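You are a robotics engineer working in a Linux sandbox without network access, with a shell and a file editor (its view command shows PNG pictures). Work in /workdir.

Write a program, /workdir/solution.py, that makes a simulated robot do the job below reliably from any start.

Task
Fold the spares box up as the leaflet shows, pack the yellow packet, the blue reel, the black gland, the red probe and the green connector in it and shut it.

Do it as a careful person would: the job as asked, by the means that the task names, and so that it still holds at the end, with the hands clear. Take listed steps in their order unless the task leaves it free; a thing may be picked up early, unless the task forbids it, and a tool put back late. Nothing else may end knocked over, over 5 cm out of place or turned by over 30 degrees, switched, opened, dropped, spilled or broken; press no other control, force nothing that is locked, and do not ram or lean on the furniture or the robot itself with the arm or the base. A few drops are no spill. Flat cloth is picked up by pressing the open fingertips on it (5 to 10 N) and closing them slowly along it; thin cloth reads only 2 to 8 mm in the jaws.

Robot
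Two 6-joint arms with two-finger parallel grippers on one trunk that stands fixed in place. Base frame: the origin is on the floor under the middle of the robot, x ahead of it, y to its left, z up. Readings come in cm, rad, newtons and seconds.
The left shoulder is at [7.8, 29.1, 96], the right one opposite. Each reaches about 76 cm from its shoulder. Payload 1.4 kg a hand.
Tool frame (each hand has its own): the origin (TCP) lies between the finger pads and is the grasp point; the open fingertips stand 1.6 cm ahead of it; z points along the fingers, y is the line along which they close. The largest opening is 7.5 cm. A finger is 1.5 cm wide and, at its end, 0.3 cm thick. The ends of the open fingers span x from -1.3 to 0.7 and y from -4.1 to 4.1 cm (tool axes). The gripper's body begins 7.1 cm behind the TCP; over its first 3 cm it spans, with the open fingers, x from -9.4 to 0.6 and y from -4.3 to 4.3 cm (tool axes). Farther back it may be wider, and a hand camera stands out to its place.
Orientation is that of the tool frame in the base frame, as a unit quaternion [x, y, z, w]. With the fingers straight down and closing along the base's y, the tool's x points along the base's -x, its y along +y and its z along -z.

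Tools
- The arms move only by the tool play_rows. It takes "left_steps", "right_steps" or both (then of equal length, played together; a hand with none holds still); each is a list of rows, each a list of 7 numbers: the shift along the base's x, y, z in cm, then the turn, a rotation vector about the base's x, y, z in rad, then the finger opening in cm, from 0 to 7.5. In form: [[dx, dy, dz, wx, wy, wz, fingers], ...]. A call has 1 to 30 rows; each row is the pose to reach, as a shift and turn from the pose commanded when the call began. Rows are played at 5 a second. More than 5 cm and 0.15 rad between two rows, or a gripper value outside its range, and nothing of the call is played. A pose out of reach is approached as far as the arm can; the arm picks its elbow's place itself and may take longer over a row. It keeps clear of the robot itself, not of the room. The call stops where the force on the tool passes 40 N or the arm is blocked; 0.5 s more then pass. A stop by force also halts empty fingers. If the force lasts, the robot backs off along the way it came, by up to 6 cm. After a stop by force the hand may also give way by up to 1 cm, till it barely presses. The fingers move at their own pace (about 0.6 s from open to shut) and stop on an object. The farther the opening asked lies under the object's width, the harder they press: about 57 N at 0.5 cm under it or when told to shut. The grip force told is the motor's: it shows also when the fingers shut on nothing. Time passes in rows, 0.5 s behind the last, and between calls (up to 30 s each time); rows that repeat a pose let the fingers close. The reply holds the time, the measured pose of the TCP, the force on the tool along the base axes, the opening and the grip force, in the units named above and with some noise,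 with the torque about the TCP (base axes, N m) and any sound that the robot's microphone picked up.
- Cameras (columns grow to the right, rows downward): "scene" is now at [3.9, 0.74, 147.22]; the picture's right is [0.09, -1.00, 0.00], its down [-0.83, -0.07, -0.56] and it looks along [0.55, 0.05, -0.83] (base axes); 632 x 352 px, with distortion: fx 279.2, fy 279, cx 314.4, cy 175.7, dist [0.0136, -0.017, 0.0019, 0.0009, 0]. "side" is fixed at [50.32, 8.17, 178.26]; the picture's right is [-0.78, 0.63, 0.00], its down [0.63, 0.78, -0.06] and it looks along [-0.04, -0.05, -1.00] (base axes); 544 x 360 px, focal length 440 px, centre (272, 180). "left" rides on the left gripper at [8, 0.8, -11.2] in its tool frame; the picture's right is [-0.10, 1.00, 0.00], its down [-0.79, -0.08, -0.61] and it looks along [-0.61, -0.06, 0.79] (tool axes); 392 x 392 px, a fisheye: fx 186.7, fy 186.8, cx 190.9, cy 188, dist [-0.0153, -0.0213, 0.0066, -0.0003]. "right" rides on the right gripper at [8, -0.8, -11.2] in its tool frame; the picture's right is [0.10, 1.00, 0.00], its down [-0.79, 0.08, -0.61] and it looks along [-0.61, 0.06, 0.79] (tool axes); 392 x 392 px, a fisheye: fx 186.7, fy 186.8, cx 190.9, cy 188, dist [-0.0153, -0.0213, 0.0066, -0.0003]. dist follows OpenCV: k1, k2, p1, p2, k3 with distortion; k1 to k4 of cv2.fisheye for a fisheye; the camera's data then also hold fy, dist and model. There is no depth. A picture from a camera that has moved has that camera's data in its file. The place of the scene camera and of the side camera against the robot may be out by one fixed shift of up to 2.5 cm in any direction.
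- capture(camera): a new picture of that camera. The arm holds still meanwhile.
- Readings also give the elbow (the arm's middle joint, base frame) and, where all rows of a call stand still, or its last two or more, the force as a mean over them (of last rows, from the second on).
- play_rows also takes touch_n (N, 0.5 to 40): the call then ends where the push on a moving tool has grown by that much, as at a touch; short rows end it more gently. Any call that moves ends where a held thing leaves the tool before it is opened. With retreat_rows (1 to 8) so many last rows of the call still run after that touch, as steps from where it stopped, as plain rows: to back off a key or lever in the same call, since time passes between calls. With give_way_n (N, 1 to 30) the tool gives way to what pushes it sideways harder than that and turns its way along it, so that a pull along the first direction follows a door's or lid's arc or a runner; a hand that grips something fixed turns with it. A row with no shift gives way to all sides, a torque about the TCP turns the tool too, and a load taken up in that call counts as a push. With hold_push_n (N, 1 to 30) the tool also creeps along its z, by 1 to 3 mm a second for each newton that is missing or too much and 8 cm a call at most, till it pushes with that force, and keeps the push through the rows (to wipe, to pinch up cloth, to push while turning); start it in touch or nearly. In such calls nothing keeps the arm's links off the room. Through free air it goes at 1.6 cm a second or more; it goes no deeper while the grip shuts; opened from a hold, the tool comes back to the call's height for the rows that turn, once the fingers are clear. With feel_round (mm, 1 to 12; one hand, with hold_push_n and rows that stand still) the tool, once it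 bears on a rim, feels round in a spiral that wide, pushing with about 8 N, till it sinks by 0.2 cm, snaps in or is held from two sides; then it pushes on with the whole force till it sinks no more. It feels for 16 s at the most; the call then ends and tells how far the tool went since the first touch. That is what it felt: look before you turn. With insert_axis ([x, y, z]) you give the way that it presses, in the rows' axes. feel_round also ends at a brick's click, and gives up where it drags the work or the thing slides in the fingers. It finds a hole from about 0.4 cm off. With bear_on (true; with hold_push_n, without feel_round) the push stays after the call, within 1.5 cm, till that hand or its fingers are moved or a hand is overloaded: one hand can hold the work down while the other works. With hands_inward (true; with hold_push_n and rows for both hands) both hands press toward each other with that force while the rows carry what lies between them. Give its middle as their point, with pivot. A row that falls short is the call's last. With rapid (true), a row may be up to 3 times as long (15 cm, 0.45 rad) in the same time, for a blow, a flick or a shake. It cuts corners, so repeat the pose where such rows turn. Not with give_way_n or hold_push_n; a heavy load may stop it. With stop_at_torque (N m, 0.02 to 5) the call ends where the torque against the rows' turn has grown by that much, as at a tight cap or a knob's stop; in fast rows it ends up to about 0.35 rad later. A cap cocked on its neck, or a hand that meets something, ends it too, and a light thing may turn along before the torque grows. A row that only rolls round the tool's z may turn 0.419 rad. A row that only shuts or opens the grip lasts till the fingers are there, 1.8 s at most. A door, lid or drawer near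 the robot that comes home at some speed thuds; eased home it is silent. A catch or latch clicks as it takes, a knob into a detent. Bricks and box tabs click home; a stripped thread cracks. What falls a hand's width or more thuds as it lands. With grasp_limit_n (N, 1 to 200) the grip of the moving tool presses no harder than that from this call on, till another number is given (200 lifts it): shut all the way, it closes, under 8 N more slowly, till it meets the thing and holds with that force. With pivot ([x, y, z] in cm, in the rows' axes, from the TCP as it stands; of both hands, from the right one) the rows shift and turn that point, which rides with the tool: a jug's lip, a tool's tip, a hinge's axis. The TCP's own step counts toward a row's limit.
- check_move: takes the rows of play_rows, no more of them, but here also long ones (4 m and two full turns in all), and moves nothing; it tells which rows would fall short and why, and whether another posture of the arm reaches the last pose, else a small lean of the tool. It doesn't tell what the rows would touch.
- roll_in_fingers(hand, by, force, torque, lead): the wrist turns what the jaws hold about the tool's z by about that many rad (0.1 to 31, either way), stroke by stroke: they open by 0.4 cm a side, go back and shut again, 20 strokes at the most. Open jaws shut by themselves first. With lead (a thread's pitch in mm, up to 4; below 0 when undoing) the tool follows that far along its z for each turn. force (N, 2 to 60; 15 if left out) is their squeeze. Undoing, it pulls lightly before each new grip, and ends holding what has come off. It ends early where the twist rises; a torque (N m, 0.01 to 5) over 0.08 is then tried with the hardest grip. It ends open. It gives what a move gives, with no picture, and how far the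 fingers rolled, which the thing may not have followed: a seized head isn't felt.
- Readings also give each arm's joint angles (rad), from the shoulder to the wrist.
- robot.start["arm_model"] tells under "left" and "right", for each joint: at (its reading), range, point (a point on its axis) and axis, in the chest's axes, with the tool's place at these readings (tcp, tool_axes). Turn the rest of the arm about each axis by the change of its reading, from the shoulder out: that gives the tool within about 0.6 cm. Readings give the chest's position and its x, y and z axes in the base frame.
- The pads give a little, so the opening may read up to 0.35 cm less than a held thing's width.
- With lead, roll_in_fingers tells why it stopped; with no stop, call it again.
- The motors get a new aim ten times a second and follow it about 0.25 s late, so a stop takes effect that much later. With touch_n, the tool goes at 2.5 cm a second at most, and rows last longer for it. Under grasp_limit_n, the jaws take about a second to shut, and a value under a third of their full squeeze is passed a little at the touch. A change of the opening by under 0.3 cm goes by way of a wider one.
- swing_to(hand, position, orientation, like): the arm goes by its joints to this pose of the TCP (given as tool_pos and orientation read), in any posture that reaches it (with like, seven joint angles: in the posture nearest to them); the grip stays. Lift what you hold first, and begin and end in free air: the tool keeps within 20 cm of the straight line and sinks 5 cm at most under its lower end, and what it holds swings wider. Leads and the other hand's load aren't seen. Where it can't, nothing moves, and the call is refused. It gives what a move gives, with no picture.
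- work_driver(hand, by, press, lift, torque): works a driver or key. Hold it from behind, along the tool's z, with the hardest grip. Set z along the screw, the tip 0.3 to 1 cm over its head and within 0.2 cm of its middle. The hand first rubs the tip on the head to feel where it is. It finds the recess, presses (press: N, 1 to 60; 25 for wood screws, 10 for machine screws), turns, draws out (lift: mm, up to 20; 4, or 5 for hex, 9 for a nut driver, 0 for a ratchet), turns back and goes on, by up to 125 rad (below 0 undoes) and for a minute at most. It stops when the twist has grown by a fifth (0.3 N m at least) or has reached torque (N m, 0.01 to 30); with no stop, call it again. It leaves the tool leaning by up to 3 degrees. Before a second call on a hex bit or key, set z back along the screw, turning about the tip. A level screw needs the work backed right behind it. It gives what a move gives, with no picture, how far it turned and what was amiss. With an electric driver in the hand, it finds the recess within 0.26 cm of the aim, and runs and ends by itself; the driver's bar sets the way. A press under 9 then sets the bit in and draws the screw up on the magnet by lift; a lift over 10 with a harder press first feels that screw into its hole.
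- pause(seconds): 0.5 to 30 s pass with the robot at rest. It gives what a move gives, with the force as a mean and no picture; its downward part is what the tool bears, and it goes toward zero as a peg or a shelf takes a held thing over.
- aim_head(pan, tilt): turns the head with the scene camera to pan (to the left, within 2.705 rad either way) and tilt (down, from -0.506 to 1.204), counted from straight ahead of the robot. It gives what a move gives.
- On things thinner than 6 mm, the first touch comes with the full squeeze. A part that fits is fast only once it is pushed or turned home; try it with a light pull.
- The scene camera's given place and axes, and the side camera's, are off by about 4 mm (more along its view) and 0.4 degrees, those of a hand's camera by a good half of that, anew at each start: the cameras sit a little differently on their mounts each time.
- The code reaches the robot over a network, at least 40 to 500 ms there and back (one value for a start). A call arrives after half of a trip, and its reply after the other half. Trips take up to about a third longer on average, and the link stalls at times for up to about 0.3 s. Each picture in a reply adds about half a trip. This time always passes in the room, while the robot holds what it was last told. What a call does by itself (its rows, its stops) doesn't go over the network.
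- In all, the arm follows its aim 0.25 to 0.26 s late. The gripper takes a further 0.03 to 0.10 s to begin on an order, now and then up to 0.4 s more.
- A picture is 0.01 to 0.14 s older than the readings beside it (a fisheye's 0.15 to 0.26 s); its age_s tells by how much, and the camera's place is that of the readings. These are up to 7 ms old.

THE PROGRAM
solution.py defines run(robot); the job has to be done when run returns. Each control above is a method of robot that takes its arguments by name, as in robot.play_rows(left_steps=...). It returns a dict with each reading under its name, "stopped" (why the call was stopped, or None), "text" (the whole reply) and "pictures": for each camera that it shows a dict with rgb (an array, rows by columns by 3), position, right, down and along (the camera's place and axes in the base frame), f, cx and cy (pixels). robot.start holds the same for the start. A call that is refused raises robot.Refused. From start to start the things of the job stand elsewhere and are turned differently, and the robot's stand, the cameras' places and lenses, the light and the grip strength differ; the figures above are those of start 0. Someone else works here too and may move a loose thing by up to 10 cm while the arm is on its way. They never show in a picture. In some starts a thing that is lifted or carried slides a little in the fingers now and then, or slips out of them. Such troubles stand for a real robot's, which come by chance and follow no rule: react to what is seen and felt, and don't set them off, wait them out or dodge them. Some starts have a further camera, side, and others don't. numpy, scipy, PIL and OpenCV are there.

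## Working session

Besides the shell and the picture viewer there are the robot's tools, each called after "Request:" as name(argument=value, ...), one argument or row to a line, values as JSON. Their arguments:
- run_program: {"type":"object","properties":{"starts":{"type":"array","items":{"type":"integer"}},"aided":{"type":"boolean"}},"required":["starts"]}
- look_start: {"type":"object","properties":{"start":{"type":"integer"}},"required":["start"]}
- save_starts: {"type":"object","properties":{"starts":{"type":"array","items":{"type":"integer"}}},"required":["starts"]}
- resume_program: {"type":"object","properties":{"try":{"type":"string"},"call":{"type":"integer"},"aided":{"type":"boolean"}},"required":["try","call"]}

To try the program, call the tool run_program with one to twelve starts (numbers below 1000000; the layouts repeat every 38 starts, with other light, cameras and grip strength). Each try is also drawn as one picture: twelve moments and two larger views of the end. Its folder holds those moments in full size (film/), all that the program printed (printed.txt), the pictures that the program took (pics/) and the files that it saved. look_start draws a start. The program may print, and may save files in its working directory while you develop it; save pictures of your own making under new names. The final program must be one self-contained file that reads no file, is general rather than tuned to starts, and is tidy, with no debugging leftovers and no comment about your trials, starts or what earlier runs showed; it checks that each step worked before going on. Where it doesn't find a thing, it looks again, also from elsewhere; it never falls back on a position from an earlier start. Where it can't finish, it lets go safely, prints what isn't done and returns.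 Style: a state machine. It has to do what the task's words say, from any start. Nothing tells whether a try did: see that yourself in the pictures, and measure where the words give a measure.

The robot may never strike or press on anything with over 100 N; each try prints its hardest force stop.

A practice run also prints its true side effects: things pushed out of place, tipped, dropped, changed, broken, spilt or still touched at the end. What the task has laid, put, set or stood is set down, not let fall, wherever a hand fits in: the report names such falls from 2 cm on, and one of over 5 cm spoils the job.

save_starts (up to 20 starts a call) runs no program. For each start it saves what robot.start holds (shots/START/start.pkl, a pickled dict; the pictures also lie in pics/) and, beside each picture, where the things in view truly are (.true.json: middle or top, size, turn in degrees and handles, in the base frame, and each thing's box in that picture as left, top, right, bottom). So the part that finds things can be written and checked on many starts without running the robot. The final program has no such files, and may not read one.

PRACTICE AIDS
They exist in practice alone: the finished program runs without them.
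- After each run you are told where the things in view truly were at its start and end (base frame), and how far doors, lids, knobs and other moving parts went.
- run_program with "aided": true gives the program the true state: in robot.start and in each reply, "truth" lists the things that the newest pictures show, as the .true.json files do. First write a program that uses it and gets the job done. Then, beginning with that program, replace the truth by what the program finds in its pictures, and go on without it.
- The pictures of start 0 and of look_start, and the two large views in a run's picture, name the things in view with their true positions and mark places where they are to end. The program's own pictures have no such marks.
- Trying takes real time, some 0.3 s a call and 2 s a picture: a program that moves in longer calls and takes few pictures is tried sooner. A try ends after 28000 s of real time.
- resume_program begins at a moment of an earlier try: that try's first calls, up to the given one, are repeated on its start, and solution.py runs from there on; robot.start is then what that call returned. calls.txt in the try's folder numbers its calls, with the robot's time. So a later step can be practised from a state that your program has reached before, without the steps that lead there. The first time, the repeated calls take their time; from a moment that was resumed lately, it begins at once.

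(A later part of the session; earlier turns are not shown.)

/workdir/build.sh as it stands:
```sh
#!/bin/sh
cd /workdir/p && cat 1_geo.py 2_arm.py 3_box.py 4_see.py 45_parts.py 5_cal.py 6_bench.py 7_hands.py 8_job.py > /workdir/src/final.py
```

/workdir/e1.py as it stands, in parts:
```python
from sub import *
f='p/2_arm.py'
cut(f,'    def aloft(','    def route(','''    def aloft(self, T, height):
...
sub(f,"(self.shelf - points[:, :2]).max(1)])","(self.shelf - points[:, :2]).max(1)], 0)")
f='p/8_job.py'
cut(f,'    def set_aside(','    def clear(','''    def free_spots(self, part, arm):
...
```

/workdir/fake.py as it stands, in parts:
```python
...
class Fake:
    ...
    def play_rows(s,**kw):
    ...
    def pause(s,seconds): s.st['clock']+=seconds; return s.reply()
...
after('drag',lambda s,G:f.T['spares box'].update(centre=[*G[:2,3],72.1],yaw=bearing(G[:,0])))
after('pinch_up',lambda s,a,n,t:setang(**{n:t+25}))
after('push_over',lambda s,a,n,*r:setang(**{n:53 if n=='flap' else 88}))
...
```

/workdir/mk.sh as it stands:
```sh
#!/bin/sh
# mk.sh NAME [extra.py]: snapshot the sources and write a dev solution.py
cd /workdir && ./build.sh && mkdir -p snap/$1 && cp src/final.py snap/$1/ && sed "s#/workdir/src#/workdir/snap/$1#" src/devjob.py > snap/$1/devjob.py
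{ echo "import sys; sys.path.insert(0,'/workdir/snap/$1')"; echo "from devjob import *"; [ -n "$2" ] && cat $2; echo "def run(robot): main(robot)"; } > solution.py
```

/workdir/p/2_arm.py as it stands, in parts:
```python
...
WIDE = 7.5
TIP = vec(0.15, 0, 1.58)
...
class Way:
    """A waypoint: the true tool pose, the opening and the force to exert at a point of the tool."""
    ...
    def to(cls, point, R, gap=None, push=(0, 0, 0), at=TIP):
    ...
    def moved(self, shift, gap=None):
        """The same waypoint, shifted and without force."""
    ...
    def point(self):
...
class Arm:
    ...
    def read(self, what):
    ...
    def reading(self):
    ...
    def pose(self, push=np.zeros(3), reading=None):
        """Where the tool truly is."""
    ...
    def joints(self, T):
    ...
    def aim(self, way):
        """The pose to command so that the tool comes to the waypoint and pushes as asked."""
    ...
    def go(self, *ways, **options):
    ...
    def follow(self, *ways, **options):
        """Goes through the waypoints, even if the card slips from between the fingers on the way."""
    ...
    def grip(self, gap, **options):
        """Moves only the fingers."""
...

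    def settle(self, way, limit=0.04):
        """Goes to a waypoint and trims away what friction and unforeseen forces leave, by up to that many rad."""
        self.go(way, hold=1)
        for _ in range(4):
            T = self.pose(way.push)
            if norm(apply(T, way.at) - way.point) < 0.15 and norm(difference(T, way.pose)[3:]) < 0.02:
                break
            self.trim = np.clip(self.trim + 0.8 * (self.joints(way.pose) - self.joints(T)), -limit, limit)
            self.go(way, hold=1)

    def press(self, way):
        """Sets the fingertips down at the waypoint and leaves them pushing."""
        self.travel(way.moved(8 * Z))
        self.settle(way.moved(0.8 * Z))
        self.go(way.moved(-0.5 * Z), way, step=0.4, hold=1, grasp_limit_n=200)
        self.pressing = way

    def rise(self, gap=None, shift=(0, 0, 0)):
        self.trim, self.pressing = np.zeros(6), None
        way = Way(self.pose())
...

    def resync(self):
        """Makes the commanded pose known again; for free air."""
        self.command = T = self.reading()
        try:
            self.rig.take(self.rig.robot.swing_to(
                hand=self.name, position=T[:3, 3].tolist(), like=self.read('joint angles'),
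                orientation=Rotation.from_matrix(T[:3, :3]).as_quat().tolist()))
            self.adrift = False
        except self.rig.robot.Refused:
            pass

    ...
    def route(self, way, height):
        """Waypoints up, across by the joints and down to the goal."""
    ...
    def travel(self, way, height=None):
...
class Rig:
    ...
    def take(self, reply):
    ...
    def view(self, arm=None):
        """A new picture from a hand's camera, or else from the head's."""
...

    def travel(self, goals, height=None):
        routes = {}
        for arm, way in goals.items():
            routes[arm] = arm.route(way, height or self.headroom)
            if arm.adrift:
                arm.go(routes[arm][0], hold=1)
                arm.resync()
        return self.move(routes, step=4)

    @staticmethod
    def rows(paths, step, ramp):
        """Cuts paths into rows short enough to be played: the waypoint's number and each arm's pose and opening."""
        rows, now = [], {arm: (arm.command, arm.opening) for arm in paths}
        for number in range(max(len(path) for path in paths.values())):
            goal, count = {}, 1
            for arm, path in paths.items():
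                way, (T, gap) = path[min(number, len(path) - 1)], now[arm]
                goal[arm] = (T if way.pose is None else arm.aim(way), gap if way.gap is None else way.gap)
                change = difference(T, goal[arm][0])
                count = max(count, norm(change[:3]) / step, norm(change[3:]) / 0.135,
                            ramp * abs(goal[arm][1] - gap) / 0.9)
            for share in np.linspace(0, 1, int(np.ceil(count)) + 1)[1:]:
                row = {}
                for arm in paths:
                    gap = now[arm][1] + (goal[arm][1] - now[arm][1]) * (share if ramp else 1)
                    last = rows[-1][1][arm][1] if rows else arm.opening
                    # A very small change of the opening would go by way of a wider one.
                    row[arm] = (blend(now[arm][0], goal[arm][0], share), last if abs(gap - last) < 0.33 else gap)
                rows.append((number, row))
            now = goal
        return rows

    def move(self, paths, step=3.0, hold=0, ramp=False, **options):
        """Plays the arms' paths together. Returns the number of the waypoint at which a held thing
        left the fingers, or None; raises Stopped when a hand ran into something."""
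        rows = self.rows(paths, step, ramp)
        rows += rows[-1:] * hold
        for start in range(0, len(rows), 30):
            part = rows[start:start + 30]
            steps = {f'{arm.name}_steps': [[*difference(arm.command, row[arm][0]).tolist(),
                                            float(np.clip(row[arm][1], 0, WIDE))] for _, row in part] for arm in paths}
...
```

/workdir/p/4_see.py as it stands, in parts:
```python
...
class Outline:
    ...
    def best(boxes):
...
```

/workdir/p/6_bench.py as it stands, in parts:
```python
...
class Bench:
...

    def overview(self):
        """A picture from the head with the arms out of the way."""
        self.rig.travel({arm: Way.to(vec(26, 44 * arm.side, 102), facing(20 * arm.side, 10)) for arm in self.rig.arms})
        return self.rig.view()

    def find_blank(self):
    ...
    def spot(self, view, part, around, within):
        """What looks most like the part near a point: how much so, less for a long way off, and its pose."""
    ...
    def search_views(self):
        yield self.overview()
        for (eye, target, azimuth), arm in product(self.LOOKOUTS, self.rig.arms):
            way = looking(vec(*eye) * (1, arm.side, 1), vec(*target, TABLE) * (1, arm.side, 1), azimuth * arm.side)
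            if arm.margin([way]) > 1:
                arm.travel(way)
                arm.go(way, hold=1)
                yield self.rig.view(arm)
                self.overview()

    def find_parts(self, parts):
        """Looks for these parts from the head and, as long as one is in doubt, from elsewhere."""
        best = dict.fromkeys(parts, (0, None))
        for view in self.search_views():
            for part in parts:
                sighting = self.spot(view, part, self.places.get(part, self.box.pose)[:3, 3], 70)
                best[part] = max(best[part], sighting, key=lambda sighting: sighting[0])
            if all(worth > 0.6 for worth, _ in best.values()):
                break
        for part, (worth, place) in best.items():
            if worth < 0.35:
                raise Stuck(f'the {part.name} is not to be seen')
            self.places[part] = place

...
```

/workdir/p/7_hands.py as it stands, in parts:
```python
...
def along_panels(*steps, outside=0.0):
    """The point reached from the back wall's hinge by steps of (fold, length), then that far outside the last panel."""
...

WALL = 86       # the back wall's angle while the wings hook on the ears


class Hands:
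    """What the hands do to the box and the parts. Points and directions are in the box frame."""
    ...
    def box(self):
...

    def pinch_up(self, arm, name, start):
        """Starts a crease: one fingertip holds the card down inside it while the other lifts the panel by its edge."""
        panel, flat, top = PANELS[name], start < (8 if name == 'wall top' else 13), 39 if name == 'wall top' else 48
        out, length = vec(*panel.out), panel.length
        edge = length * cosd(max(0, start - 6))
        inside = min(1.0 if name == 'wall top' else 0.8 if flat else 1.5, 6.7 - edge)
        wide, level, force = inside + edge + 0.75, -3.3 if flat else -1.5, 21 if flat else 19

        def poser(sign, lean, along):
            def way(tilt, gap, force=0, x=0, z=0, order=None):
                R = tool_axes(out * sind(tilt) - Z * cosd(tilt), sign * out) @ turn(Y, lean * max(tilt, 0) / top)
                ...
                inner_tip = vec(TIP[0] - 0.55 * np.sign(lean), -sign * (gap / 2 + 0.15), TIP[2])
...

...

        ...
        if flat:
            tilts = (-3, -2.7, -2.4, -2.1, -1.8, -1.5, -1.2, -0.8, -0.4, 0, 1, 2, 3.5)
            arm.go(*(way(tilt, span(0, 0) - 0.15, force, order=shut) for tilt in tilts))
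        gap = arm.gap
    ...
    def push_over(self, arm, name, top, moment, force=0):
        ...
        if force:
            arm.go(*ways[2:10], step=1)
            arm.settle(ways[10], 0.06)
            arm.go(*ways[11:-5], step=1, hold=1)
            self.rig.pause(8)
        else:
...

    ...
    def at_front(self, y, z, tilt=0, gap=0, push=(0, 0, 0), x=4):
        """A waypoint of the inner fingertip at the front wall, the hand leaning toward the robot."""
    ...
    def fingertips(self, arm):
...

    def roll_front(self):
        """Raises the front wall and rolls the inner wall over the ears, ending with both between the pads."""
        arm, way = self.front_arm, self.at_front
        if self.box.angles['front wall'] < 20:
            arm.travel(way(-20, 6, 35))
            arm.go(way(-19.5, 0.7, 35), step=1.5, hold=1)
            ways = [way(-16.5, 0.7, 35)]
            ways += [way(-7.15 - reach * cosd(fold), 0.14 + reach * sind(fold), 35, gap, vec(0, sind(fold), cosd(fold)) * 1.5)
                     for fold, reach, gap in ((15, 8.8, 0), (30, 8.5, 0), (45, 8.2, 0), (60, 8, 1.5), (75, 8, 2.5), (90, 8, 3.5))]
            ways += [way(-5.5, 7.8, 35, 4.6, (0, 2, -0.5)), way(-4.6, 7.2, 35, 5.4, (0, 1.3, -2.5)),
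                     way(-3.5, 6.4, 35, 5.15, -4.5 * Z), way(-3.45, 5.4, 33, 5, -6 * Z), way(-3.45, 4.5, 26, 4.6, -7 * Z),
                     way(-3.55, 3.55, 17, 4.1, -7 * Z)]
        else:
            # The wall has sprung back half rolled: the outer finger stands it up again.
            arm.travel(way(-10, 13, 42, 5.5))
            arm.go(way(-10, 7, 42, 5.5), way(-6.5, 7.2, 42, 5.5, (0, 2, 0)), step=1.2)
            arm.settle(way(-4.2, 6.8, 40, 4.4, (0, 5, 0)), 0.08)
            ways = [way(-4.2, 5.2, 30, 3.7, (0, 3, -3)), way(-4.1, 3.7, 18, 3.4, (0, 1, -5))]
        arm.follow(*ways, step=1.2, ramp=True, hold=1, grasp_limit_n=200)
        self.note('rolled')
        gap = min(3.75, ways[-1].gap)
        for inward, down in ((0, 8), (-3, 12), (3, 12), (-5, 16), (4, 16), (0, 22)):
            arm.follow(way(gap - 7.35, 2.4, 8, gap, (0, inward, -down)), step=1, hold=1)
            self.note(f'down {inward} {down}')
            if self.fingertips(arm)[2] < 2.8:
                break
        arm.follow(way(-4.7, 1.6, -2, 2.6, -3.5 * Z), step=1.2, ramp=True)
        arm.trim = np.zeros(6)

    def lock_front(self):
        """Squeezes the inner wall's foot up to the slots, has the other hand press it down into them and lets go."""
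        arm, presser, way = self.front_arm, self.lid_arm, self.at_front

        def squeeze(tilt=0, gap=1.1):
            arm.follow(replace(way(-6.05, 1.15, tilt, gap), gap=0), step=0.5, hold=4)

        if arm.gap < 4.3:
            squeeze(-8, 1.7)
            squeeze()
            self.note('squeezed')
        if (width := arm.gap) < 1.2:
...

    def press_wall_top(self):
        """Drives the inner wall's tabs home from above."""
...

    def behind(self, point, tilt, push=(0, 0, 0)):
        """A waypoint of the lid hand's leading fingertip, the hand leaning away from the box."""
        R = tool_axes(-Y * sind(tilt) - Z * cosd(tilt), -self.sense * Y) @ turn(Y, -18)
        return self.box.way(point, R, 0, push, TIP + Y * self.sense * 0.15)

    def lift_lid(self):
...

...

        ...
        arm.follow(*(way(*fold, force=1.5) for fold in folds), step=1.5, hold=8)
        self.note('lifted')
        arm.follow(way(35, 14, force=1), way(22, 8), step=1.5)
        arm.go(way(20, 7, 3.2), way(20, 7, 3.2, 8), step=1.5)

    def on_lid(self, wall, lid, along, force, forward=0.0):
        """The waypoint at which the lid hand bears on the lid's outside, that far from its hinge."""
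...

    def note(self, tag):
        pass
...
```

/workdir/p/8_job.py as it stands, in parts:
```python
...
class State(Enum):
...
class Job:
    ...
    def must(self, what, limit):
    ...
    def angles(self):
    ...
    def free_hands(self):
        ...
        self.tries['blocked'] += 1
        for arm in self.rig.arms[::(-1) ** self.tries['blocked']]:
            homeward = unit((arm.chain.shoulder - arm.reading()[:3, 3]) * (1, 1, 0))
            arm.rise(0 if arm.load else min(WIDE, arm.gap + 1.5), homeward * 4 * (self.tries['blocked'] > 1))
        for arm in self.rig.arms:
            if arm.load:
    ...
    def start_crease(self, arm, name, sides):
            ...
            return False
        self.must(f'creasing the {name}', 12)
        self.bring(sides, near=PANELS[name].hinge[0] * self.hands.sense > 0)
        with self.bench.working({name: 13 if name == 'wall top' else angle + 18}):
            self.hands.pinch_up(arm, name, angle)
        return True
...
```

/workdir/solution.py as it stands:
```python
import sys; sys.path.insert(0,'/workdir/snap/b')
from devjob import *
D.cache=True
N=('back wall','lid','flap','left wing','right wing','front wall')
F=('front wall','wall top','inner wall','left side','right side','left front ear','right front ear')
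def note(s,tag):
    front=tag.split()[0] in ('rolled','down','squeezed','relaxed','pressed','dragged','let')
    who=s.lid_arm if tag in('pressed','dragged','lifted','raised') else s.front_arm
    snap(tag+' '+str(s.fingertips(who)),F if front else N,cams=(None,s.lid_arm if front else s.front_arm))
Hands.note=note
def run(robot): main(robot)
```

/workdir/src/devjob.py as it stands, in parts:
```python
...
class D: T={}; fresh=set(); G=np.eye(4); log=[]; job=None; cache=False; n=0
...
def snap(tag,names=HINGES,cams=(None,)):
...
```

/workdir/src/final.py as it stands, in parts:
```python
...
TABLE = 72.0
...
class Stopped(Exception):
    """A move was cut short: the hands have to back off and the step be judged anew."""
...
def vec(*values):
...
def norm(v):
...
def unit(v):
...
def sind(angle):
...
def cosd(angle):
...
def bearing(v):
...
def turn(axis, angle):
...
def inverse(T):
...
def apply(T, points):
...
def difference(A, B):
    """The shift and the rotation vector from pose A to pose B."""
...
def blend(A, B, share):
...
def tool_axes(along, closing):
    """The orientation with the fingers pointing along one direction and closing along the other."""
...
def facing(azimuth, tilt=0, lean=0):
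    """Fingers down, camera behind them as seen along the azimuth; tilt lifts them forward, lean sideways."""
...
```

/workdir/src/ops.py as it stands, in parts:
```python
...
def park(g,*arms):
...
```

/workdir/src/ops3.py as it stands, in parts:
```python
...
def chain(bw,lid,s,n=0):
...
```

```bash
cd /workdir && python3 - <<'EOF'
import re
def sub(path, old, new):
    s=open(path).read(); assert s.count(old)==1,(path,old[:60],s.count(old)); open(path,'w').write(s.replace(old,new))
A='p/2_arm.py'
s=open(A).read()
i=s.index("    def settle(self, way, limit=0.04):"); j=s.index("    def resync(self):")
s=s[:i]+'''    def settle(self, way, limit=0.04):
        self.rig.settle({self: way}, limit)

    def press(self, way):
        """Sets the fingertips down at the waypoint and leaves them pushing."""
        self.travel(way.moved(8 * Z))
        self.settle(way.moved(0.8 * Z))
        self.follow(way.moved(-0.5 * Z), way, step=0.4, hold=1, grasp_limit_n=200)
        self.pressing = way

    def leave(self, *shifts, step=3):
        """Stops pressing and goes by these shifts from where it is."""
        self.trim, self.pressing = np.zeros(6), None
        self.follow(*map(Way(self.pose()).moved, shifts), step=step)

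    def rise(self, shift=(0, 0, 0)):
        self.leave(0.8 * Z, 4 * Z - 4 * self.pose()[:3, 2] + shift)

'''+s[j:]
i=s.index("    def travel(self, goals, height=None):")
s=s[:i]+'''    def travel(self, goals, height=None):
        routes = {}
        for arm, way in goals.items():
            routes[arm] = arm.route(way, height or self.headroom)
            if arm.adrift:
                arm.go(routes[arm][0], hold=1)
                arm.resync()
        slipped = self.move(routes, step=4)
        for arm, way in goals.items():
            if slipped is None and way.point[2] < self.headroom and norm(apply(arm.pose(), way.at) - way.point) > 5:
                raise Stopped('the hand did not get there')
        return slipped

    def settle(self, goals, limit):
        """Goes to waypoints and trims away what friction and unforeseen forces leave, by up to that many rad."""
        paths = {arm: [way] for arm, way in goals.items()}
        self.move(paths, hold=1)
        for _ in range(4):
            poses = {arm: arm.pose(way.push) for arm, way in goals.items()}
            if all(norm(apply(poses[arm], way.at) - way.point) < 0.15 and norm(difference(poses[arm], way.pose)[3:]) < 0.02
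                   for arm, way in goals.items()):
                break
            for arm, way in goals.items():
                arm.trim = np.clip(arm.trim + 0.8 * (arm.joints(way.pose) - arm.joints(poses[arm])), -limit, limit)
            self.move(paths, hold=1)

    @staticmethod
    def rows(paths, first, step, ramp, hold):
        """Cuts paths, from that waypoint on, into rows short enough to be played.
        Each row has its waypoint's number and each arm's pose and opening."""
        rows, now = [], {arm: (arm.command, arm.opening) for arm in paths}
        for number in range(first, max(len(path) for path in paths.values())):
            goal, count = {}, 1
            for arm, path in paths.items():
                way, (T, gap) = path[min(number, len(path) - 1)], now[arm]
                goal[arm] = (T if way.pose is None else arm.aim(way), gap if way.gap is None else way.gap)
                change = difference(T, goal[arm][0])
                count = max(count, norm(change[:3]) / step, norm(change[3:]) / 0.135,
                            ramp * abs(goal[arm][1] - gap) / 0.9)
            for share in np.linspace(0, 1, int(np.ceil(count)) + 1)[1:]:
                row = {}
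                for arm in paths:
                    gap = now[arm][1] + (goal[arm][1] - now[arm][1]) * (share if ramp else 1)
                    last = rows[-1][1][arm][1] if rows else arm.opening
                    # A very small change of the opening would go by way of a wider one.
                    row[arm] = (blend(now[arm][0], goal[arm][0], share), last if abs(gap - last) < 0.33 else gap)
                rows.append((number, row))
            now = goal
        return rows + rows[-1:] * hold

    def play(self, rows, options):
        """Plays rows in one call and keeps track of what is commanded.
        Returns the waypoint at which the call ended early, or None."""
        steps = {f'{arm.name}_steps': [[*difference(arm.command, row[arm][0]).tolist(), float(np.clip(row[arm][1], 0, WIDE))]
                                       for _, row in rows] for arm in rows[0][1]}
        reply = self.take(self.robot.play_rows(**steps, **options))
        short = {arm: text for key, text in reply.items() for arm in rows[0][1] if arm.name in key and 'reach' in key}
        ends = [int(number) for text in (reply['stopped'] or '', *short.values()) for number in re.findall(r'row (\\d+)', text)]
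        end = min(ends + [len(rows)]) - 1
        for arm, (T, gap) in rows[end][1].items():
            if arm in short:
                before = rows[end - 1][1][arm][0] if end else arm.command
                missing = float((re.findall(r'short by ([\\d.]+) cm', short[arm]) or [0])[0])
                T, arm.adrift = blend(T, before, min(1, missing / (norm(difference(T, before)[:3]) + 0.01))), True
            arm.command, arm.opening = T, gap
        if reply['stopped']:
            for arm in self.arms:
                arm.command, arm.adrift = arm.reading(), True
        return rows[end][0] if short or reply['stopped'] else None

    def move(self, paths, step=3.0, hold=0, ramp=False, **options):
        """Plays the arms' paths together, leaving out waypoints that are out of reach. Returns the number of the
        waypoint at which a held thing left the fingers, or None; raises Stopped when a hand ran into something."""
        rows = self.rows(paths, 0, step, ramp, hold)
        while rows:
            ended = self.play(rows[:30], options)
            if stop := self.readings['stopped']:
                if 'left the tool' not in stop:
                    raise Stopped(stop)
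                for arm in self.arms:
                    if arm.pressing and arm not in paths:
                        arm.follow(arm.pressing, step=1)
                return ended
            rows = rows[30:] if ended is None else self.rows(paths, ended + 1, step, ramp, hold)
        return None
'''
open(A,'w').write(s)

H='p/7_hands.py'
sub(H,'''            arm.go(*ways[2:10], step=1)
            arm.settle(ways[10], 0.06)
            arm.go(*ways[11:-5], step=1, hold=1)
''','''            arm.go(*ways[2:-5], step=1, hold=2)
''')
sub(H,'''    def pinch_up(self, arm, name, start):''','''    def pinch_up(self, arm, name, start, attempt):''')
sub(H,'''        wide, level, force = inside + edge + 0.75, -3.3 if flat else -1.5, 21 if flat else 19
''','''        wide, (level, force) = inside + edge + 0.75, STROKES[attempt % len(STROKES)]
        if not flat:
            level, force = -1.5, min(force, 19)
''')
sub(H,'''            tilts = (-3, -2.7, -2.4, -2.1, -1.8, -1.5, -1.2, -0.8, -0.4, 0, 1, 2, 3.5)
''','''            tilts = (*np.arange(level + 0.3, 0, 0.32), 0, 1, 2, 3.5)
''')
sub(H,'''WALL = 86       # the back wall's angle while the wings hook on the ears
''','''WALL = 86       # the back wall's angle while the wings hook on the ears
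# The tilts and forces with which the hand tries, in turn, to get a flat panel's edge off the table.
STROKES = ((-3.3, 20.5), (-3.3, 19), (-4.3, 19), (-2.8, 21.5), (-3.8, 17))
''')
s=open(H).read()
i=s.index("    def roll_front(self):"); j=s.index("    def press_wall_top(self):")
s=s[:i]+'''    def roll_front(self):
        """Raises the front wall and rolls the inner wall over the ears, ending with both between the pads."""
        arm, way = self.front_arm, self.at_front
        # A wall that has sprung back half rolled no longer draws itself upright: the outer finger has to be closer.
        closer = 0.4 * (self.box.angles['front wall'] > 20)
        if closer:
            arm.travel(way(-12.5, 13, 35, 3.4))
            ways = [way(-12.5, 7.5, 35, 3.4), way(-5.5, 7.8, 35, 3.4, 2 * Y), way(-4.4, 7.2, 35, 3.9, (0, 2, -1))]
        else:
            arm.travel(way(-20, 6, 35))
            arm.go(way(-19.5, 0.7, 35), step=1.5, hold=1)
            ways = [way(-16.5, 0.7, 35)]
            ways += [way(-7.15 - reach * cosd(fold), 0.14 + reach * sind(fold), 35, gap, vec(0, sind(fold), cosd(fold)) * 1.5)
                     for fold, reach, gap in ((15, 8.8, 0), (30, 8.5, 0), (45, 8.2, 0), (60, 8, 1.5), (75, 8, 2.5), (90, 8, 3.5))]
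            ways += [way(-5.5, 7.8, 35, 4.6, (0, 2, -0.5)), way(-4.6, 7.2, 35, 5.4, (0, 1.3, -2.5))]
        ways += [way(y, z, tilt, gap - closer, (0, 2.5 * closer, -force)) for y, z, tilt, gap, force in
                 ((-3.5, 6.4, 35, 5.15, 4.5), (-3.45, 5.4, 33, 5, 6), (-3.45, 4.5, 26, 4.6, 7), (-3.55, 3.55, 17, 4.1, 7))]
        arm.follow(*ways, step=1.2, ramp=True, hold=1, grasp_limit_n=200)
        self.note('rolled')
        for inward, down in ((0, 8), (-3, 12), (3, 12), (-5, 16), (4, 16), (-5, 17.5), (4, 17.5)):
            arm.follow(way(-3.6, 2.4, 8, 3.75, (0, inward, -down)), step=1, hold=1)
            if self.fingertips(arm)[2] < 2.8:
                break
        self.note(f'down {inward} {down}')
        arm.follow(way(-4.7, 1.6, -2, 2.6, -3.5 * Z), step=1.2, ramp=True)

    def lock_front(self):
        """Squeezes the inner wall's foot up to the slots, has the other hand press it down into them and lets go."""
        arm, presser, way, back = self.front_arm, self.lid_arm, self.at_front, self.box.pose[:3, 1]
        if arm.gap < 4.3:
            for tilt, gap in ((-8, 1.7), (0, 1.1)):
                arm.follow(replace(way(-6.05, 1.15, tilt, gap), gap=0), step=0.5, hold=4)
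            self.note('squeezed')
        if (width := arm.gap) < 1.2 and self.rig.clicks < 2:
            arm.follow(way(-6.25, 1.15, 0, width), hold=4)
            presser.leave(0.8 * Z + back, 1.5 * Z + 4 * back, 9 * Z + 6 * back)
            middle = apply(inverse(self.box.pose) @ arm.pose(), TIP - 4.8 * Z)[1]

            def plan(x, tilt, lean, azimuth):
                ridge = self.box.way((x * self.sense, middle + 0.55, 5.55), facing(azimuth * self.sense - 90, tilt, lean * self.sense),
                                     0, (0, -2.5, -18), vec(-0.4, 0, TIP[2]))
                return [ridge.moved(8 * Z), ridge]

            presser.press(presser.plan(plan, product((-7.5, -6.5), (28, 33), (10, 18, 0), (-25, -10)), 2)[1])
            self.note('pressed')
            # The pads ease off until the inner wall slides down between them.
            for extra, force in ((0, 12), (0.35, 8), (0.7, 0)):
                arm.follow(way(-6.25 + extra / 2, 1.0, 0, width + extra, -force * Z), step=0.8, hold=3)
                if self.rig.clicks >= 2:
                    break
            self.note(f'eased {extra}')
        for x, z in ((4, 2), (4, 2), (4.3, 2.6), (7, 9)):
            arm.follow(way(-3.5, z, 0, 6.5, x=x), step=2)
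        self.note('let go')

'''+s[j:]
open(H,'w').write(s)

J='p/8_job.py'
sub(J,'''        for arm in self.rig.arms[::(-1) ** self.tries['blocked']]:
            homeward = unit((arm.chain.shoulder - arm.reading()[:3, 3]) * (1, 1, 0))
            arm.rise(0 if arm.load else min(WIDE, arm.gap + 1.5), homeward * 4 * (self.tries['blocked'] > 1))
''','''        arms, again = self.rig.arms[::(-1) ** self.tries['blocked']], self.tries['blocked'] > 1
        if not again and (holder := next((arm for arm in arms if arm.pressing), None)):
            # The box has to be held down while the other hand comes off it.
            arms = holder.other, holder
            holder.follow(holder.pressing, step=1)
        for arm in arms:
            if not arm.load and not arm.pressing:
                arm.grip(WIDE if self.step in (State.EARS, State.FRONT) else min(WIDE, arm.gap + 1.5), hold=2)
            arm.rise(4 * again * unit((arm.chain.shoulder - arm.reading()[:3, 3]) * (1, 1, 0)))
''')
sub(J,'''        self.must(f'creasing the {name}', 12)''','''        self.must(f'creasing the {name}', 22)''')
sub(J,'''self.hands.pinch_up(arm, name, angle)''','''self.hands.pinch_up(arm, name, angle, self.tries[f'creasing the {name}'] - 1)''')

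B='p/6_bench.py'
sub(B,'''    def overview(self):
        """A picture from the head with the arms out of the way."""
        self.rig.travel({arm: Way.to(vec(26, 44 * arm.side, 102), facing(20 * arm.side, 10)) for arm in self.rig.arms})
        return self.rig.view()
''','''    def park(self):
        self.rig.travel({arm: Way.to(vec(26, 44 * arm.side, 102), facing(20 * arm.side, 10)) for arm in self.rig.arms})

    def overview(self):
        """A picture from the head with the arms out of the way."""
        self.park()
        return self.rig.view()
''')
sub(B,'''                yield self.rig.view(arm)
                self.overview()
''','''                yield self.rig.view(arm)
                self.park()
''')
sub(B,'''                sighting = self.spot(view, part, self.places.get(part, self.box.pose)[:3, 3], 70)
                best[part] = max(best[part], sighting, key=lambda sighting: sighting[0])
            if all(worth > 0.6 for worth, _ in best.values()):
                break
''','''                last = self.places.get(part, self.box.pose)[:3, 3]
                worth, place = self.spot(view, part, last, 70)
                worth += 0.15 * (part in self.places and norm(place[:3, 3] - last) < 2)
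                best[part] = max(best[part], (worth, place), key=lambda sighting: sighting[0])
            if all(worth > 0.6 for worth, _ in best.values()):
                break
        self.park()
''')
EOF
grep -n "rise(" p/*.py; cat p/4_see.py
```

```text
p/2_arm.py:241:    def rise(self, shift=(0, 0, 0)):
p/6_bench.py:105:            arm.rise()
p/7_hands.py:290:        self.front_arm.rise()
p/7_hands.py:387:        pusher.rise()
p/8_job.py:88:            arm.rise(4 * again * unit((arm.chain.shoulder - arm.reading()[:3, 3]) * (1, 1, 0)))
p/8_job.py:242:                    arm.other.rise()
p/8_job.py:258:                        arm.rise()
p/8_job.py:262:                    arm.other.rise()
p/8_job.py:281:            hands.lid_arm.rise()
p/8_job.py:300:                    hands.front_arm.rise()
p/8_job.py:319:            hands.front_arm.rise()


# ------------------------------------------------------------------ seeing

class View:
    """A picture with its camera. Colours are taken against the table's, which has no pinkness in any shade."""

    def __init__(self, picture, arm):
        u, _, vt = np.linalg.svd(np.array([picture['right'], picture['down'], picture['along']], float).T)
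        self.arm, self.reading = arm, arm.reading() if arm else None
        self.pose = self.nominal = pose(u @ vt, picture['position'])
        self.focal, self.centre = vec(picture['f'], picture.get('fy', picture['f'])), vec(picture['cx'], picture['cy'])
        self.fisheye, self.distortion = picture.get('model') == 'fisheye', picture.get('dist', np.zeros(5))
        self.rgb = cv2.GaussianBlur(picture['rgb'].astype(np.float32), (0, 0), 0.6)
        red, green, blue = np.log(cv2.blur(self.rgb, (5, 5)) + 1).transpose(2, 0, 1)
        greenness = (green - (red + blue) / 2) * (green > 4.4)
        table = greenness > min(0.1, np.percentile(greenness, 97) - 0.04)
        self.colour = self.rgb / np.median(self.rgb[table], 0)
        self.light = self.colour.mean(2)
        self.pink = self.colour @ np.float32([0.5, -1, 0.5])
        self.table = ((np.abs(self.pink) < 0.05 * self.light) & (self.light > 0.55) &
                      (np.abs(self.colour[..., 0] - self.colour[..., 2]) < 0.14 * self.light))
        hue = self.pink / (self.light + 0.05)
        self.cues = np.dstack([np.log(self.light + 0.05), hue, np.clip((hue - 0.05) / 0.025, -1, 1) * (self.light > 0.45)])

    def pixels(self, points):
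        """The picture coordinates of points in the camera's frame."""
        k, (x, y, z) = self.distortion, np.moveaxis(points, -1, 0)
        if self.fisheye:
            radius = np.hypot(x, y) + 1e-9
            angle = np.arctan2(radius, z)
            scale = angle * np.polyval([k[3], k[2], k[1], k[0], 1], np.minimum(angle ** 2, 2)) / radius
            x, y = x * scale, y * scale
        else:
            x, y = x / np.maximum(z, 1), y / np.maximum(z, 1)
            square = np.minimum(x * x + y * y, 3)
            scale = np.polyval([k[4], k[1], k[0], 1], square)
            x, y = (x * scale + 2 * k[2] * x * y + k[3] * (square + 2 * x * x),
                    y * scale + 2 * k[3] * x * y + k[2] * (square + 2 * y * y))
        return np.stack([x, y], -1) * self.focal + self.centre

    def project(self, points, T=None):
        T = self.pose if T is None else T
        return self.pixels((points - T[:3, 3]) @ T[:3, :3])

    @cached_property
    def from_above(self):
        return sample(self.colour, self.project(FINE_PLAN))


def sample(image, pixels):
    """The image's values at these picture coordinates, and zero outside it."""
    grid = np.float32(pixels - 0.5).reshape(-1, pixels.shape[-2], 2)
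    values = cv2.remap(image, grid, None, cv2.INTER_LINEAR, borderMode=cv2.BORDER_CONSTANT)
    return values.reshape(pixels.shape[:-1] + image.shape[2:])


def fill(view, edges, pixels):
    """The mask of the panels whose edges appear at these pixels."""
    mask, corners = np.zeros(view.light.shape, np.uint8), np.int32((pixels - 0.5) * 16)
    for number in range(len(PANELS)):
        cv2.fillPoly(mask, [corners[edges.panel == number]], 255, cv2.LINE_8, 4)
    return mask


def box_mask(view, box):
    return fill(view, EDGES, view.project(box.place(EDGES).point))


def crossings(view, edges):
    """The edges' pixels, and the directions in the picture that lead across them and off their panels."""
    pixels = view.project(edges.point)
    along = unit(view.project(edges.point + 0.05 * edges.along) - pixels)
    across = along[:, ::-1] * (1, -1)
    outward = view.project(edges.point + 0.05 * edges.outward) - pixels
    return pixels, across * np.sign((outward * across).sum(1))[:, None]


@dataclass
class Outline:
    """Where a picture shows the box against the table: the edges, and the lines they were found on."""
    view: View
    edges: Edges
    across: np.ndarray
    found: np.ndarray
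    expected: int

    def misfit(self, box, camera=None):
        pixels = self.view.project(box.place(self.edges).point, camera)
        return ((pixels - self.found) * self.across).sum(1)


def find_outline(view, box, reach):
    """Looks for the box's outline up to that many pixels from where it is expected."""
    edges = box.place(EDGES)
    pixels, across = crossings(view, edges)
    face = np.sign(((view.project(edges.point + 0.05 * edges.normal) - pixels) * across).sum(1))[:, None] * CARD / 2
    pixels = view.project(edges.point + face * edges.normal)
    line = pixels[:, None] + across[:, None] * vec(2, 3.5, 5)[:, None]
    free = (sample(box_mask(view, box), line).max(1) < 100) & (sample(view.light, line).min(1) > 0.5)
    edges, pixels, across = replace(EDGES, point=EDGES.point + face * Z)[free], pixels[free], across[free]
    if not free.any():
        return Outline(view, edges, across, pixels, 0)
    offsets = np.arange(-reach - 3, reach + 3.01, 0.25)
    line = pixels[:, None] + across[:, None] * offsets[:, None]
    pink, light, offsets = sample(view.pink, line), sample(view.light, line), offsets[12:-12]
    inner, outer = np.s_[:, :-24], np.s_[:, 24:]
    border = ((pink[inner] > 0.06 * light[inner]) & (light[inner] > 0.6) &
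              (np.abs(pink[outer]) < 0.04 * light[outer]) & (light[outer] > 0.55))
    step = border * np.maximum(pink[:, 8:-16] - pink[:, 16:-8], 0)
    best = (step * np.exp(-0.5 * (offsets / reach) ** 2)).argmax(1)
    peak = step[np.arange(len(best)), best]
    weight = np.maximum(step - peak[:, None] / 2, 0) * (np.abs(offsets - offsets[best][:, None]) < 2.1)
    found = pixels + across * ((weight @ offsets) / (weight.sum(1) + 1e-9))[:, None]
    good = (peak > 0.02) & (best > 0) & (best < len(offsets) - 1)
    return Outline(view, edges[good], across[good], found[good], int(free.sum()))


def slopes(function, x, scales):
    """A function's values and their derivatives."""
    values = function(x)
    steps = np.diag(scales * 1e-3)
    return values, np.array([(function(x + step) - values) / step.sum() for step in steps]).T


def improve(misfit, x, scales, tolerance, rounds=3):
    """Robust least squares for small parameters of about the given scales; misfits beyond the tolerance count less."""
    values, jacobian = slopes(misfit, x, scales)
    change = np.zeros(len(x))
    for left in range(rounds, 0, -1):
        weight = 1 / (1 + ((values + jacobian @ change) / (tolerance * left)) ** 2) / tolerance ** 2
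        change = -np.linalg.solve(jacobian.T @ (jacobian * weight[:, None]) + np.diag(scales ** -2),
                                  jacobian.T @ (weight * values) + x / scales ** 2)
    return x + change


PLAN_CELL = 0.5
PLAN = np.stack(np.broadcast_arrays(np.arange(5, 95, PLAN_CELL)[:, None], np.arange(-80, 75, PLAN_CELL), TABLE), -1)


def search_box(view, box, turns, within=np.inf):
    """The box moved to where its shape fits the picture best, tried at these turns."""
    pixels = view.project(PLAN)
    light, pink = sample(view.light, pixels), sample(view.pink, pixels)
    card = np.float32((pink > 0.06 * light) & (light > 1.1)) - np.float32((np.abs(pink) < 0.04 * light) & (light > 0.55))
    shape = np.float32(sample(box_mask(view, box), pixels) > 127)
    middle = (box.pose[:3, 3] - PLAN[0, 0])[1::-1] / PLAN_CELL
    half, best = 72, (-np.inf, box)
    card = np.pad(card, half)
    allowed = norm(PLAN - box.pose[:3, 3]) < within
    for angle in turns:
        warp = cv2.getRotationMatrix2D(tuple(middle), angle, 1)
        warp[:, 2] += half - middle
        inside = cv2.warpAffine(shape, warp, (2 * half + 1,) * 2)
        template = 3 * inside - 2 * cv2.dilate(inside, np.ones((9, 9)))
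        score = np.where(allowed, cv2.matchTemplate(card, template, cv2.TM_CCORR), -np.inf)
        if score.max() > best[0]:
            place = PLAN.reshape(-1, 3)[score.argmax()]
            best = score.max(), box.changed(pose(turn(Z, angle) @ box.pose[:3, :3], place))
    return best[1]


def fit_box(views, box, reaches=(9, 5, 3), hinges=()):
    """The box moved, and these hinges bent, until its outline fits the pictures; and the share of it that was found."""
    def changed(x):
        return box.changed(box.pose @ pose(turn(Z, x[2]), (x[0], x[1], 0)),
                           {name: box.angles[name] + change for name, change in zip(hinges, x[3:])})

    def misfit(x):
        """Each picture may lie a little aside, and its blur may widen the outline."""
        fitted = changed(x)
        return np.concatenate([outline.misfit(fitted) + outline.across @ slack[:2] + slack[2]
                               for outline, slack in zip(outlines, x[3 + len(hinges):].reshape(-1, 3))])

    scales = np.concatenate([(3, 3, 8), [4] * len(hinges), *((0.2 if view.arm else 0.06,) * 2 + (0.3,) for view in views)])
    x = np.zeros(len(scales))
    for reach in reaches:
        outlines = [find_outline(view, changed(x), reach * (1.5 if view.arm else 1)) for view in views]
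        x = improve(misfit, x, scales, max(0.8, reach / 4))
    return changed(x), (np.abs(misfit(x)) < 1.2).sum() / max(1, sum(outline.expected for outline in outlines))


def likeness(views, box):
    """How well the pictures show this box: its cut edges as steps or dark lines, card within and table without."""
    edges, total = box.place(FEW_EDGES), 0
    for view in views:
        pixels, ahead = view.project(np.array([edges.point, edges.point + 0.05 * edges.along]))
        across = unit(ahead - pixels)[:, ::-1] * (1, -1)
        line = pixels[:, None] + across[:, None] * vec(-2.2, -1, 0, 1, 2.2)[:, None]
        shade, hue, card = sample(view.cues, line).T
        covered = sample(fill(view, edges, pixels), line[:, ::4]).T / 127.5 - 1
        step = np.hypot((shade[3] - shade[1]) / 0.1, (hue[3] - hue[1]) / 0.04)
        strength = np.minimum(np.maximum(step, (shade[::4].min(0) - shade[2]) / 0.055), 3)
        seen = strength / (1 + strength) - 0.45
        seen = np.where(edges.cut, seen, 0.15 * np.maximum(seen, 0)) * ~box.hides(edges, view.pose[:3, 3])
        total += (seen + 0.5 * np.minimum(covered * card[::4], 0).sum(0)) @ (shade.max(0) > -0.95)
    return total


def folds(name):
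    """The angles that a hinge may have, with those of the hinges that are judged along with it."""
    if name == 'front wall':
        return [{name: wall, 'wall top': 0.46 * roll, 'inner wall': 0.54 * roll}
                for wall in np.linspace(0, 90, 13) for roll in range(12, 181, 7) if roll < 60 + 1.5 * wall]
    if name == 'back wall':
        return [{name: wall, 'lid': slope - wall}
                for wall in range(0, 89, 8) for slope in range(0, 186, 3) if -6 < slope - wall < min(100, 1.2 * wall + 15)]
    return [{name: angle} for angle in range(-20 if 'ear' in name else 0, 110, 4) if name not in ('inner wall', 'lid')]


def measure(views, box, hoped):
    """The box as the pictures show it and the share of its outline that fits, given how it was and the angles
    hoped for at the hinges that were worked on."""
    def best(boxes):
        return max(boxes, key=partial(likeness, views))

    guesses = [box, box.changed(None, hoped)][:1 + bool(hoped)]
    fits = [fit_box(views, guess) for guess in guesses]
    if max(share for _, share in fits) < 0.64:
        fits += [fit_box(views, search_box(views[0], guess, np.arange(-21, 22, 3), 11)) for guess in guesses]
    box = best(box for box, _ in fits)
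    for name in hoped:
        box = best([box, *(box.changed(None, angles) for angles in folds(name))])
    box, _ = fit_box(views, box, (4,))
    for step, name in product((4, 2), hoped):
        box = best(box.changed(None, {name: box.angles[name] + change}) for change in (0, -step, step))
    return fit_box(views, box, (3, 3), [name for name in hoped if box.angles[name] < 45])
```

```bash
cd /workdir && python3 - <<'EOF'
def sub(path, old, new):
    s=open(path).read(); assert s.count(old)==1,(path,old[:60],s.count(old)); open(path,'w').write(s.replace(old,new))
sub('p/2_arm.py',"way.point[2] < self.headroom and","way.point[2] < TABLE + 16 and")
H='p/7_hands.py'
sub(H,'''    def behind(self, point, tilt, push=(0, 0, 0)):
        """A waypoint of the lid hand's leading fingertip, the hand leaning away from the box."""
        R = tool_axes(-Y * sind(tilt) - Z * cosd(tilt), -self.sense * Y) @ turn(Y, -18)
        return self.box.way(point, R, 0, push, TIP + Y * self.sense * 0.15)
''','''    def behind(self, point, tilt, push=(0, 0, 0), gap=0):
        """A waypoint of the lid hand's leading fingertip, the hand leaning away from the box."""
        R = tool_axes(-Y * sind(tilt) - Z * cosd(tilt), -self.sense * Y) @ turn(Y, -18)
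        return self.box.way(point, R, gap, push, TIP + Y * self.sense * (gap / 2 + 0.15))
''')
s=open(H).read()
i=s.index("    def on_lid(self"); j=s.index("    def note(self, tag):")
s=s[:i]+'''    def on_lid(self, wall, lid, along, force):
        """The waypoint at which the lid hand bears on the lid's outside, that far from its hinge."""
        slope = wall + lid
        point = along_panels((wall, 5.12), (lid, along), outside=np.interp(slope, (30, 70), (0.8, 0.2)))
        return self.behind(point, np.interp(slope, (30, 90, 150), (48, 42, 32)), force * vec(0, -sind(slope), cosd(slope)))

    def astride_lid(self, lid, moment=0.0, backing=0.0, along=6.0):
        """The waypoint at which one fingertip holds the lid at that angle, against its crease and that moment in N cm,
        while the other one backs the upright wall with that force."""
        moment += np.clip(0.5 * (lid - self.box.angles['lid']), 0, 0.26 * lid)
        tip = along_panels((WALL, 5.12), (lid, along), outside=0.2)
        spread = tip - along_panels((WALL, 4.75 - along / 10), outside=0.2)
        push = max(0.3, moment / along) * vec(0, -sind(WALL + lid), cosd(WALL + lid)) - backing * Y
        return replace(self.behind(tip, 180 - bearing(spread[1:]), push, norm(spread) - 0.15), at=TIP)

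    def on_flap(self, lid, flap, along, force, off=0.0):
        """The waypoint at which the front hand bears on the flap's outside while the back wall stands."""
        slope = WALL + lid + flap
        _, y, z = along_panels((WALL, 5.12), (lid, 13.3), (flap, along), outside=0.2 + off)
        return self.at_front(y, z, 42, 0, force * vec(0, -sind(slope), cosd(slope)), x=0)

    def swing_lid(self, folds):
        """Sets the lid hand behind the lid and pushes it up through these stations of on_lid."""
        pusher, back = self.lid_arm, self.box.pose[:3, 1]
        wall, lid = self.box.angles['back wall'], self.box.angles['lid']
        start = self.on_lid(wall, lid, folds[0][2], 0)
        pusher.travel(start.moved(5 * back + 6 * Z))
        pusher.follow(start.moved(4 * back), start, *(self.on_lid(*fold) for fold in folds if sum(fold[:2]) > wall + lid),
                      step=1.5, grasp_limit_n=200)

    def raise_lid(self):
        """Stands the back wall and the lid up, and lets them spring back."""
        self.swing_lid(SWING[:5])
        self.rig.pause(3)
        last = self.on_lid(30, 6, 12, 0)
        self.lid_arm.go(self.on_lid(65, 22, 10, 1), self.on_lid(48, 14, 12, 0), last, last.moved(4 * self.box.pose[:3, 1]),
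                        last.moved(5 * self.box.pose[:3, 1] + 6 * Z), step=2)

    def lower_lid(self):
        """Swings the lid over until the wings are in and the flap hangs before the front wall, and holds it there."""
        holder, pusher, rest = self.front_arm, self.lid_arm, self.box.angles['lid']
        holder.press(self.at_front(-6.3, 5.45, 50, push=(0, 1, -9), x=0))
        # A lid that has been down before is slack: only a push next to its hinge stands the back wall up.
        folds = SWING if rest < 28 else [(wall, min(rest + wall / 7, 64), 1.6, wall / 18) for wall in (55, 70, 80, WALL)]
        self.swing_lid(folds)
        _, lid, along, force = folds[-1]
        tip, normal = along_panels((WALL, 5.12), (lid, along), outside=0.2), vec(0, -sind(WALL + lid), cosd(WALL + lid))
        pusher.follow(self.behind(tip, 177 - WALL - lid, force * normal, along + 1.4),
                      self.astride_lid(lid, backing=1.5, along=along), self.astride_lid(58, backing=2), step=0.7, ramp=True)
        self.note('astride')
        holder.trim, holder.pressing = np.zeros(6), None
        holder.follow(*(self.at_front(y, z, 50, x=0) for y, z in ((-6.3, 5.9), (-7.5, 6.5), (-11.5, 8), (-12, 14))), step=1.5)
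        pusher.settle(self.astride_lid(62, backing=1), 0.06)

    def tuck_flap(self):
        """Bends the flap in over the front wall while the lid comes down, and presses the lid home."""
        tucker, pusher, rest = self.front_arm, self.lid_arm, self.box.angles['flap']
        tucker.go(self.on_flap(62, rest, 3.0, 0, off=3))
        tucker.settle(self.on_flap(62, rest, 3.0, 0, off=1.5))
        self.note('ready')

        def both(lid, flap, along, extra=0.0):
            force = 0.36 * (flap - rest + 3) / along
            return {tucker: self.on_flap(lid, flap, along, force),
                    pusher: self.astride_lid(lid, extra - force * (along + 13.3 * cosd(flap)), -force * sind(WALL + lid + flap))}

        def play(*steps):
            self.rig.move({arm: [both(*step)[arm] for step in steps] for arm in (tucker, pusher)}, 0.6, hold=1)

        play(*((62, flap, np.interp(flap, (50, 105), (3.1, 2.8))) for flap in np.linspace(rest, 102, 7)))
        self.note('swept')
        self.rig.settle(both(63, 104, 2.8), 0.08)
        self.note('settled')
        play((68, 104, 2.8), (73, 103, 2.8))
        self.note('above')
        play((77, 101, 2.7, 5), (81, 98, 2.1, 20))
        self.note('entered')
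        tucker.trim = np.zeros(6)
        self.rig.move({tucker: [self.at_front(y, z, 42, x=0) for y, z in ((-6.3, 6.4), (-8, 7.2), (-11, 10))],
                       pusher: [self.astride_lid(85, 25, 3)]}, 0.7)
        self.note('released')
        pusher.trim = np.zeros(6)
        pusher.follow(self.astride_lid(95, 60, 4), step=0.5, hold=4)
        self.note('home')
        pusher.leave(0.3 * Z + 0.6 * self.box.pose[:3, 1], 2 * Z + self.box.pose[:3, 1], 8 * Z + 2 * self.box.pose[:3, 1])

'''+s[j:]
open(H,'w').write(s)
sub(H,'''# The tilts and forces''','''# The lid's way up: the back wall's angle, the lid's, how far from the lid's hinge it is pushed and how hard.
SWING = ((25, 8, 12, 1), (38, 12, 12, 1), (50, 15, 12, 1), (65, 22, 10, 1.5), (78, 30, 8, 2), (85, 40, 6.3, 2.5),
         (87, 50, 6, 3), (WALL, 57, 6, 3))
# The tilts and forces''')
sub(H,"        self.note('lifted')\n","")
EOF
cat > x1.py <<'EOF'
D.cache=True
N=('back wall','lid','flap','left wing','right wing','front wall')
F=('front wall','wall top','inner wall','left side','right side','left front ear','right front ear')
def note(s,tag):
    front=tag.split()[0] in ('rolled','down','squeezed','relaxed','pressed','eased','let')
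    who=s.lid_arm if tag in('pressed','astride','home','released') else s.front_arm
    snap(tag+' '+str(s.fingertips(who)),F if front else N,cams=(None,s.lid_arm if front else s.front_arm))
Hands.note=note
EOF
sed -i "s/after('pinch_up',lambda s,a,n,t:/after('pinch_up',lambda s,a,n,t,k:/" fake.py
./build.sh; (python3 fake.py 0 7 15 > f0.txt 2>&1 &  python3 fake.py 14 36 21 > f1.txt 2>&1; wait); grep -v '^ *at \|^pick\|^put\|^  *<' f0.txt f1.txt | grep 'margin\|END\|===\|Error\|Trace\|File' | cut -c1-150 | uniq -c
```

```text
      1 f0.txt:=== start 0
      1 f0.txt:      margin right 0.3 put <genexpr> carry
      2 f0.txt:      margin left -0.6 wings rise leave follow
      1 f0.txt:      margin left -1.7 wings rise leave follow
      1 f0.txt:END SHUT 1000 s cpu 24
      1 f0.txt:=== start 7
      2 f0.txt:      margin left -0.6 wings rise leave follow
      1 f0.txt:      margin left -1.7 wings rise leave follow
      1 f0.txt:END SHUT 1063 s cpu 27
      1 f0.txt:=== start 15
      2 f0.txt:      margin right -0.3 wings rise leave follow
      1 f0.txt:      margin right -1.5 wings rise leave follow
      1 f0.txt:END SHUT 1021 s cpu 23
      1 f1.txt:=== start 14
      2 f1.txt:      margin left -0.6 wings rise leave follow
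      1 f1.txt:      margin left -1.7 wings rise leave follow
      1 f1.txt:END SHUT 977 s cpu 18
      1 f1.txt:=== start 36
      3 f1.txt:      margin right -0.3 front lock_front follow
      2 f1.txt:      margin right -0.2 front lock_front follow
      1 f1.txt:      margin right 0.0 front lock_front follow
      1 f1.txt:      margin left -0.0 <genexpr> start_crease pinch_up
      1 f1.txt:      margin right -0.3 wings rise leave follow
      1 f1.txt:      margin left -1.7 put <genexpr> carry travel travel
      1 f1.txt:END SHUT 1014 s cpu 24
      1 f1.txt:=== start 21
      2 f1.txt:      margin left -0.6 wings rise leave follow
      1 f1.txt:      margin left -1.7 wings rise leave follow
      1 f1.txt:END SHUT 1100 s cpu 28
```

```bash
cd /workdir && ./mk.sh c x1.py
```

```text
(no output)
```

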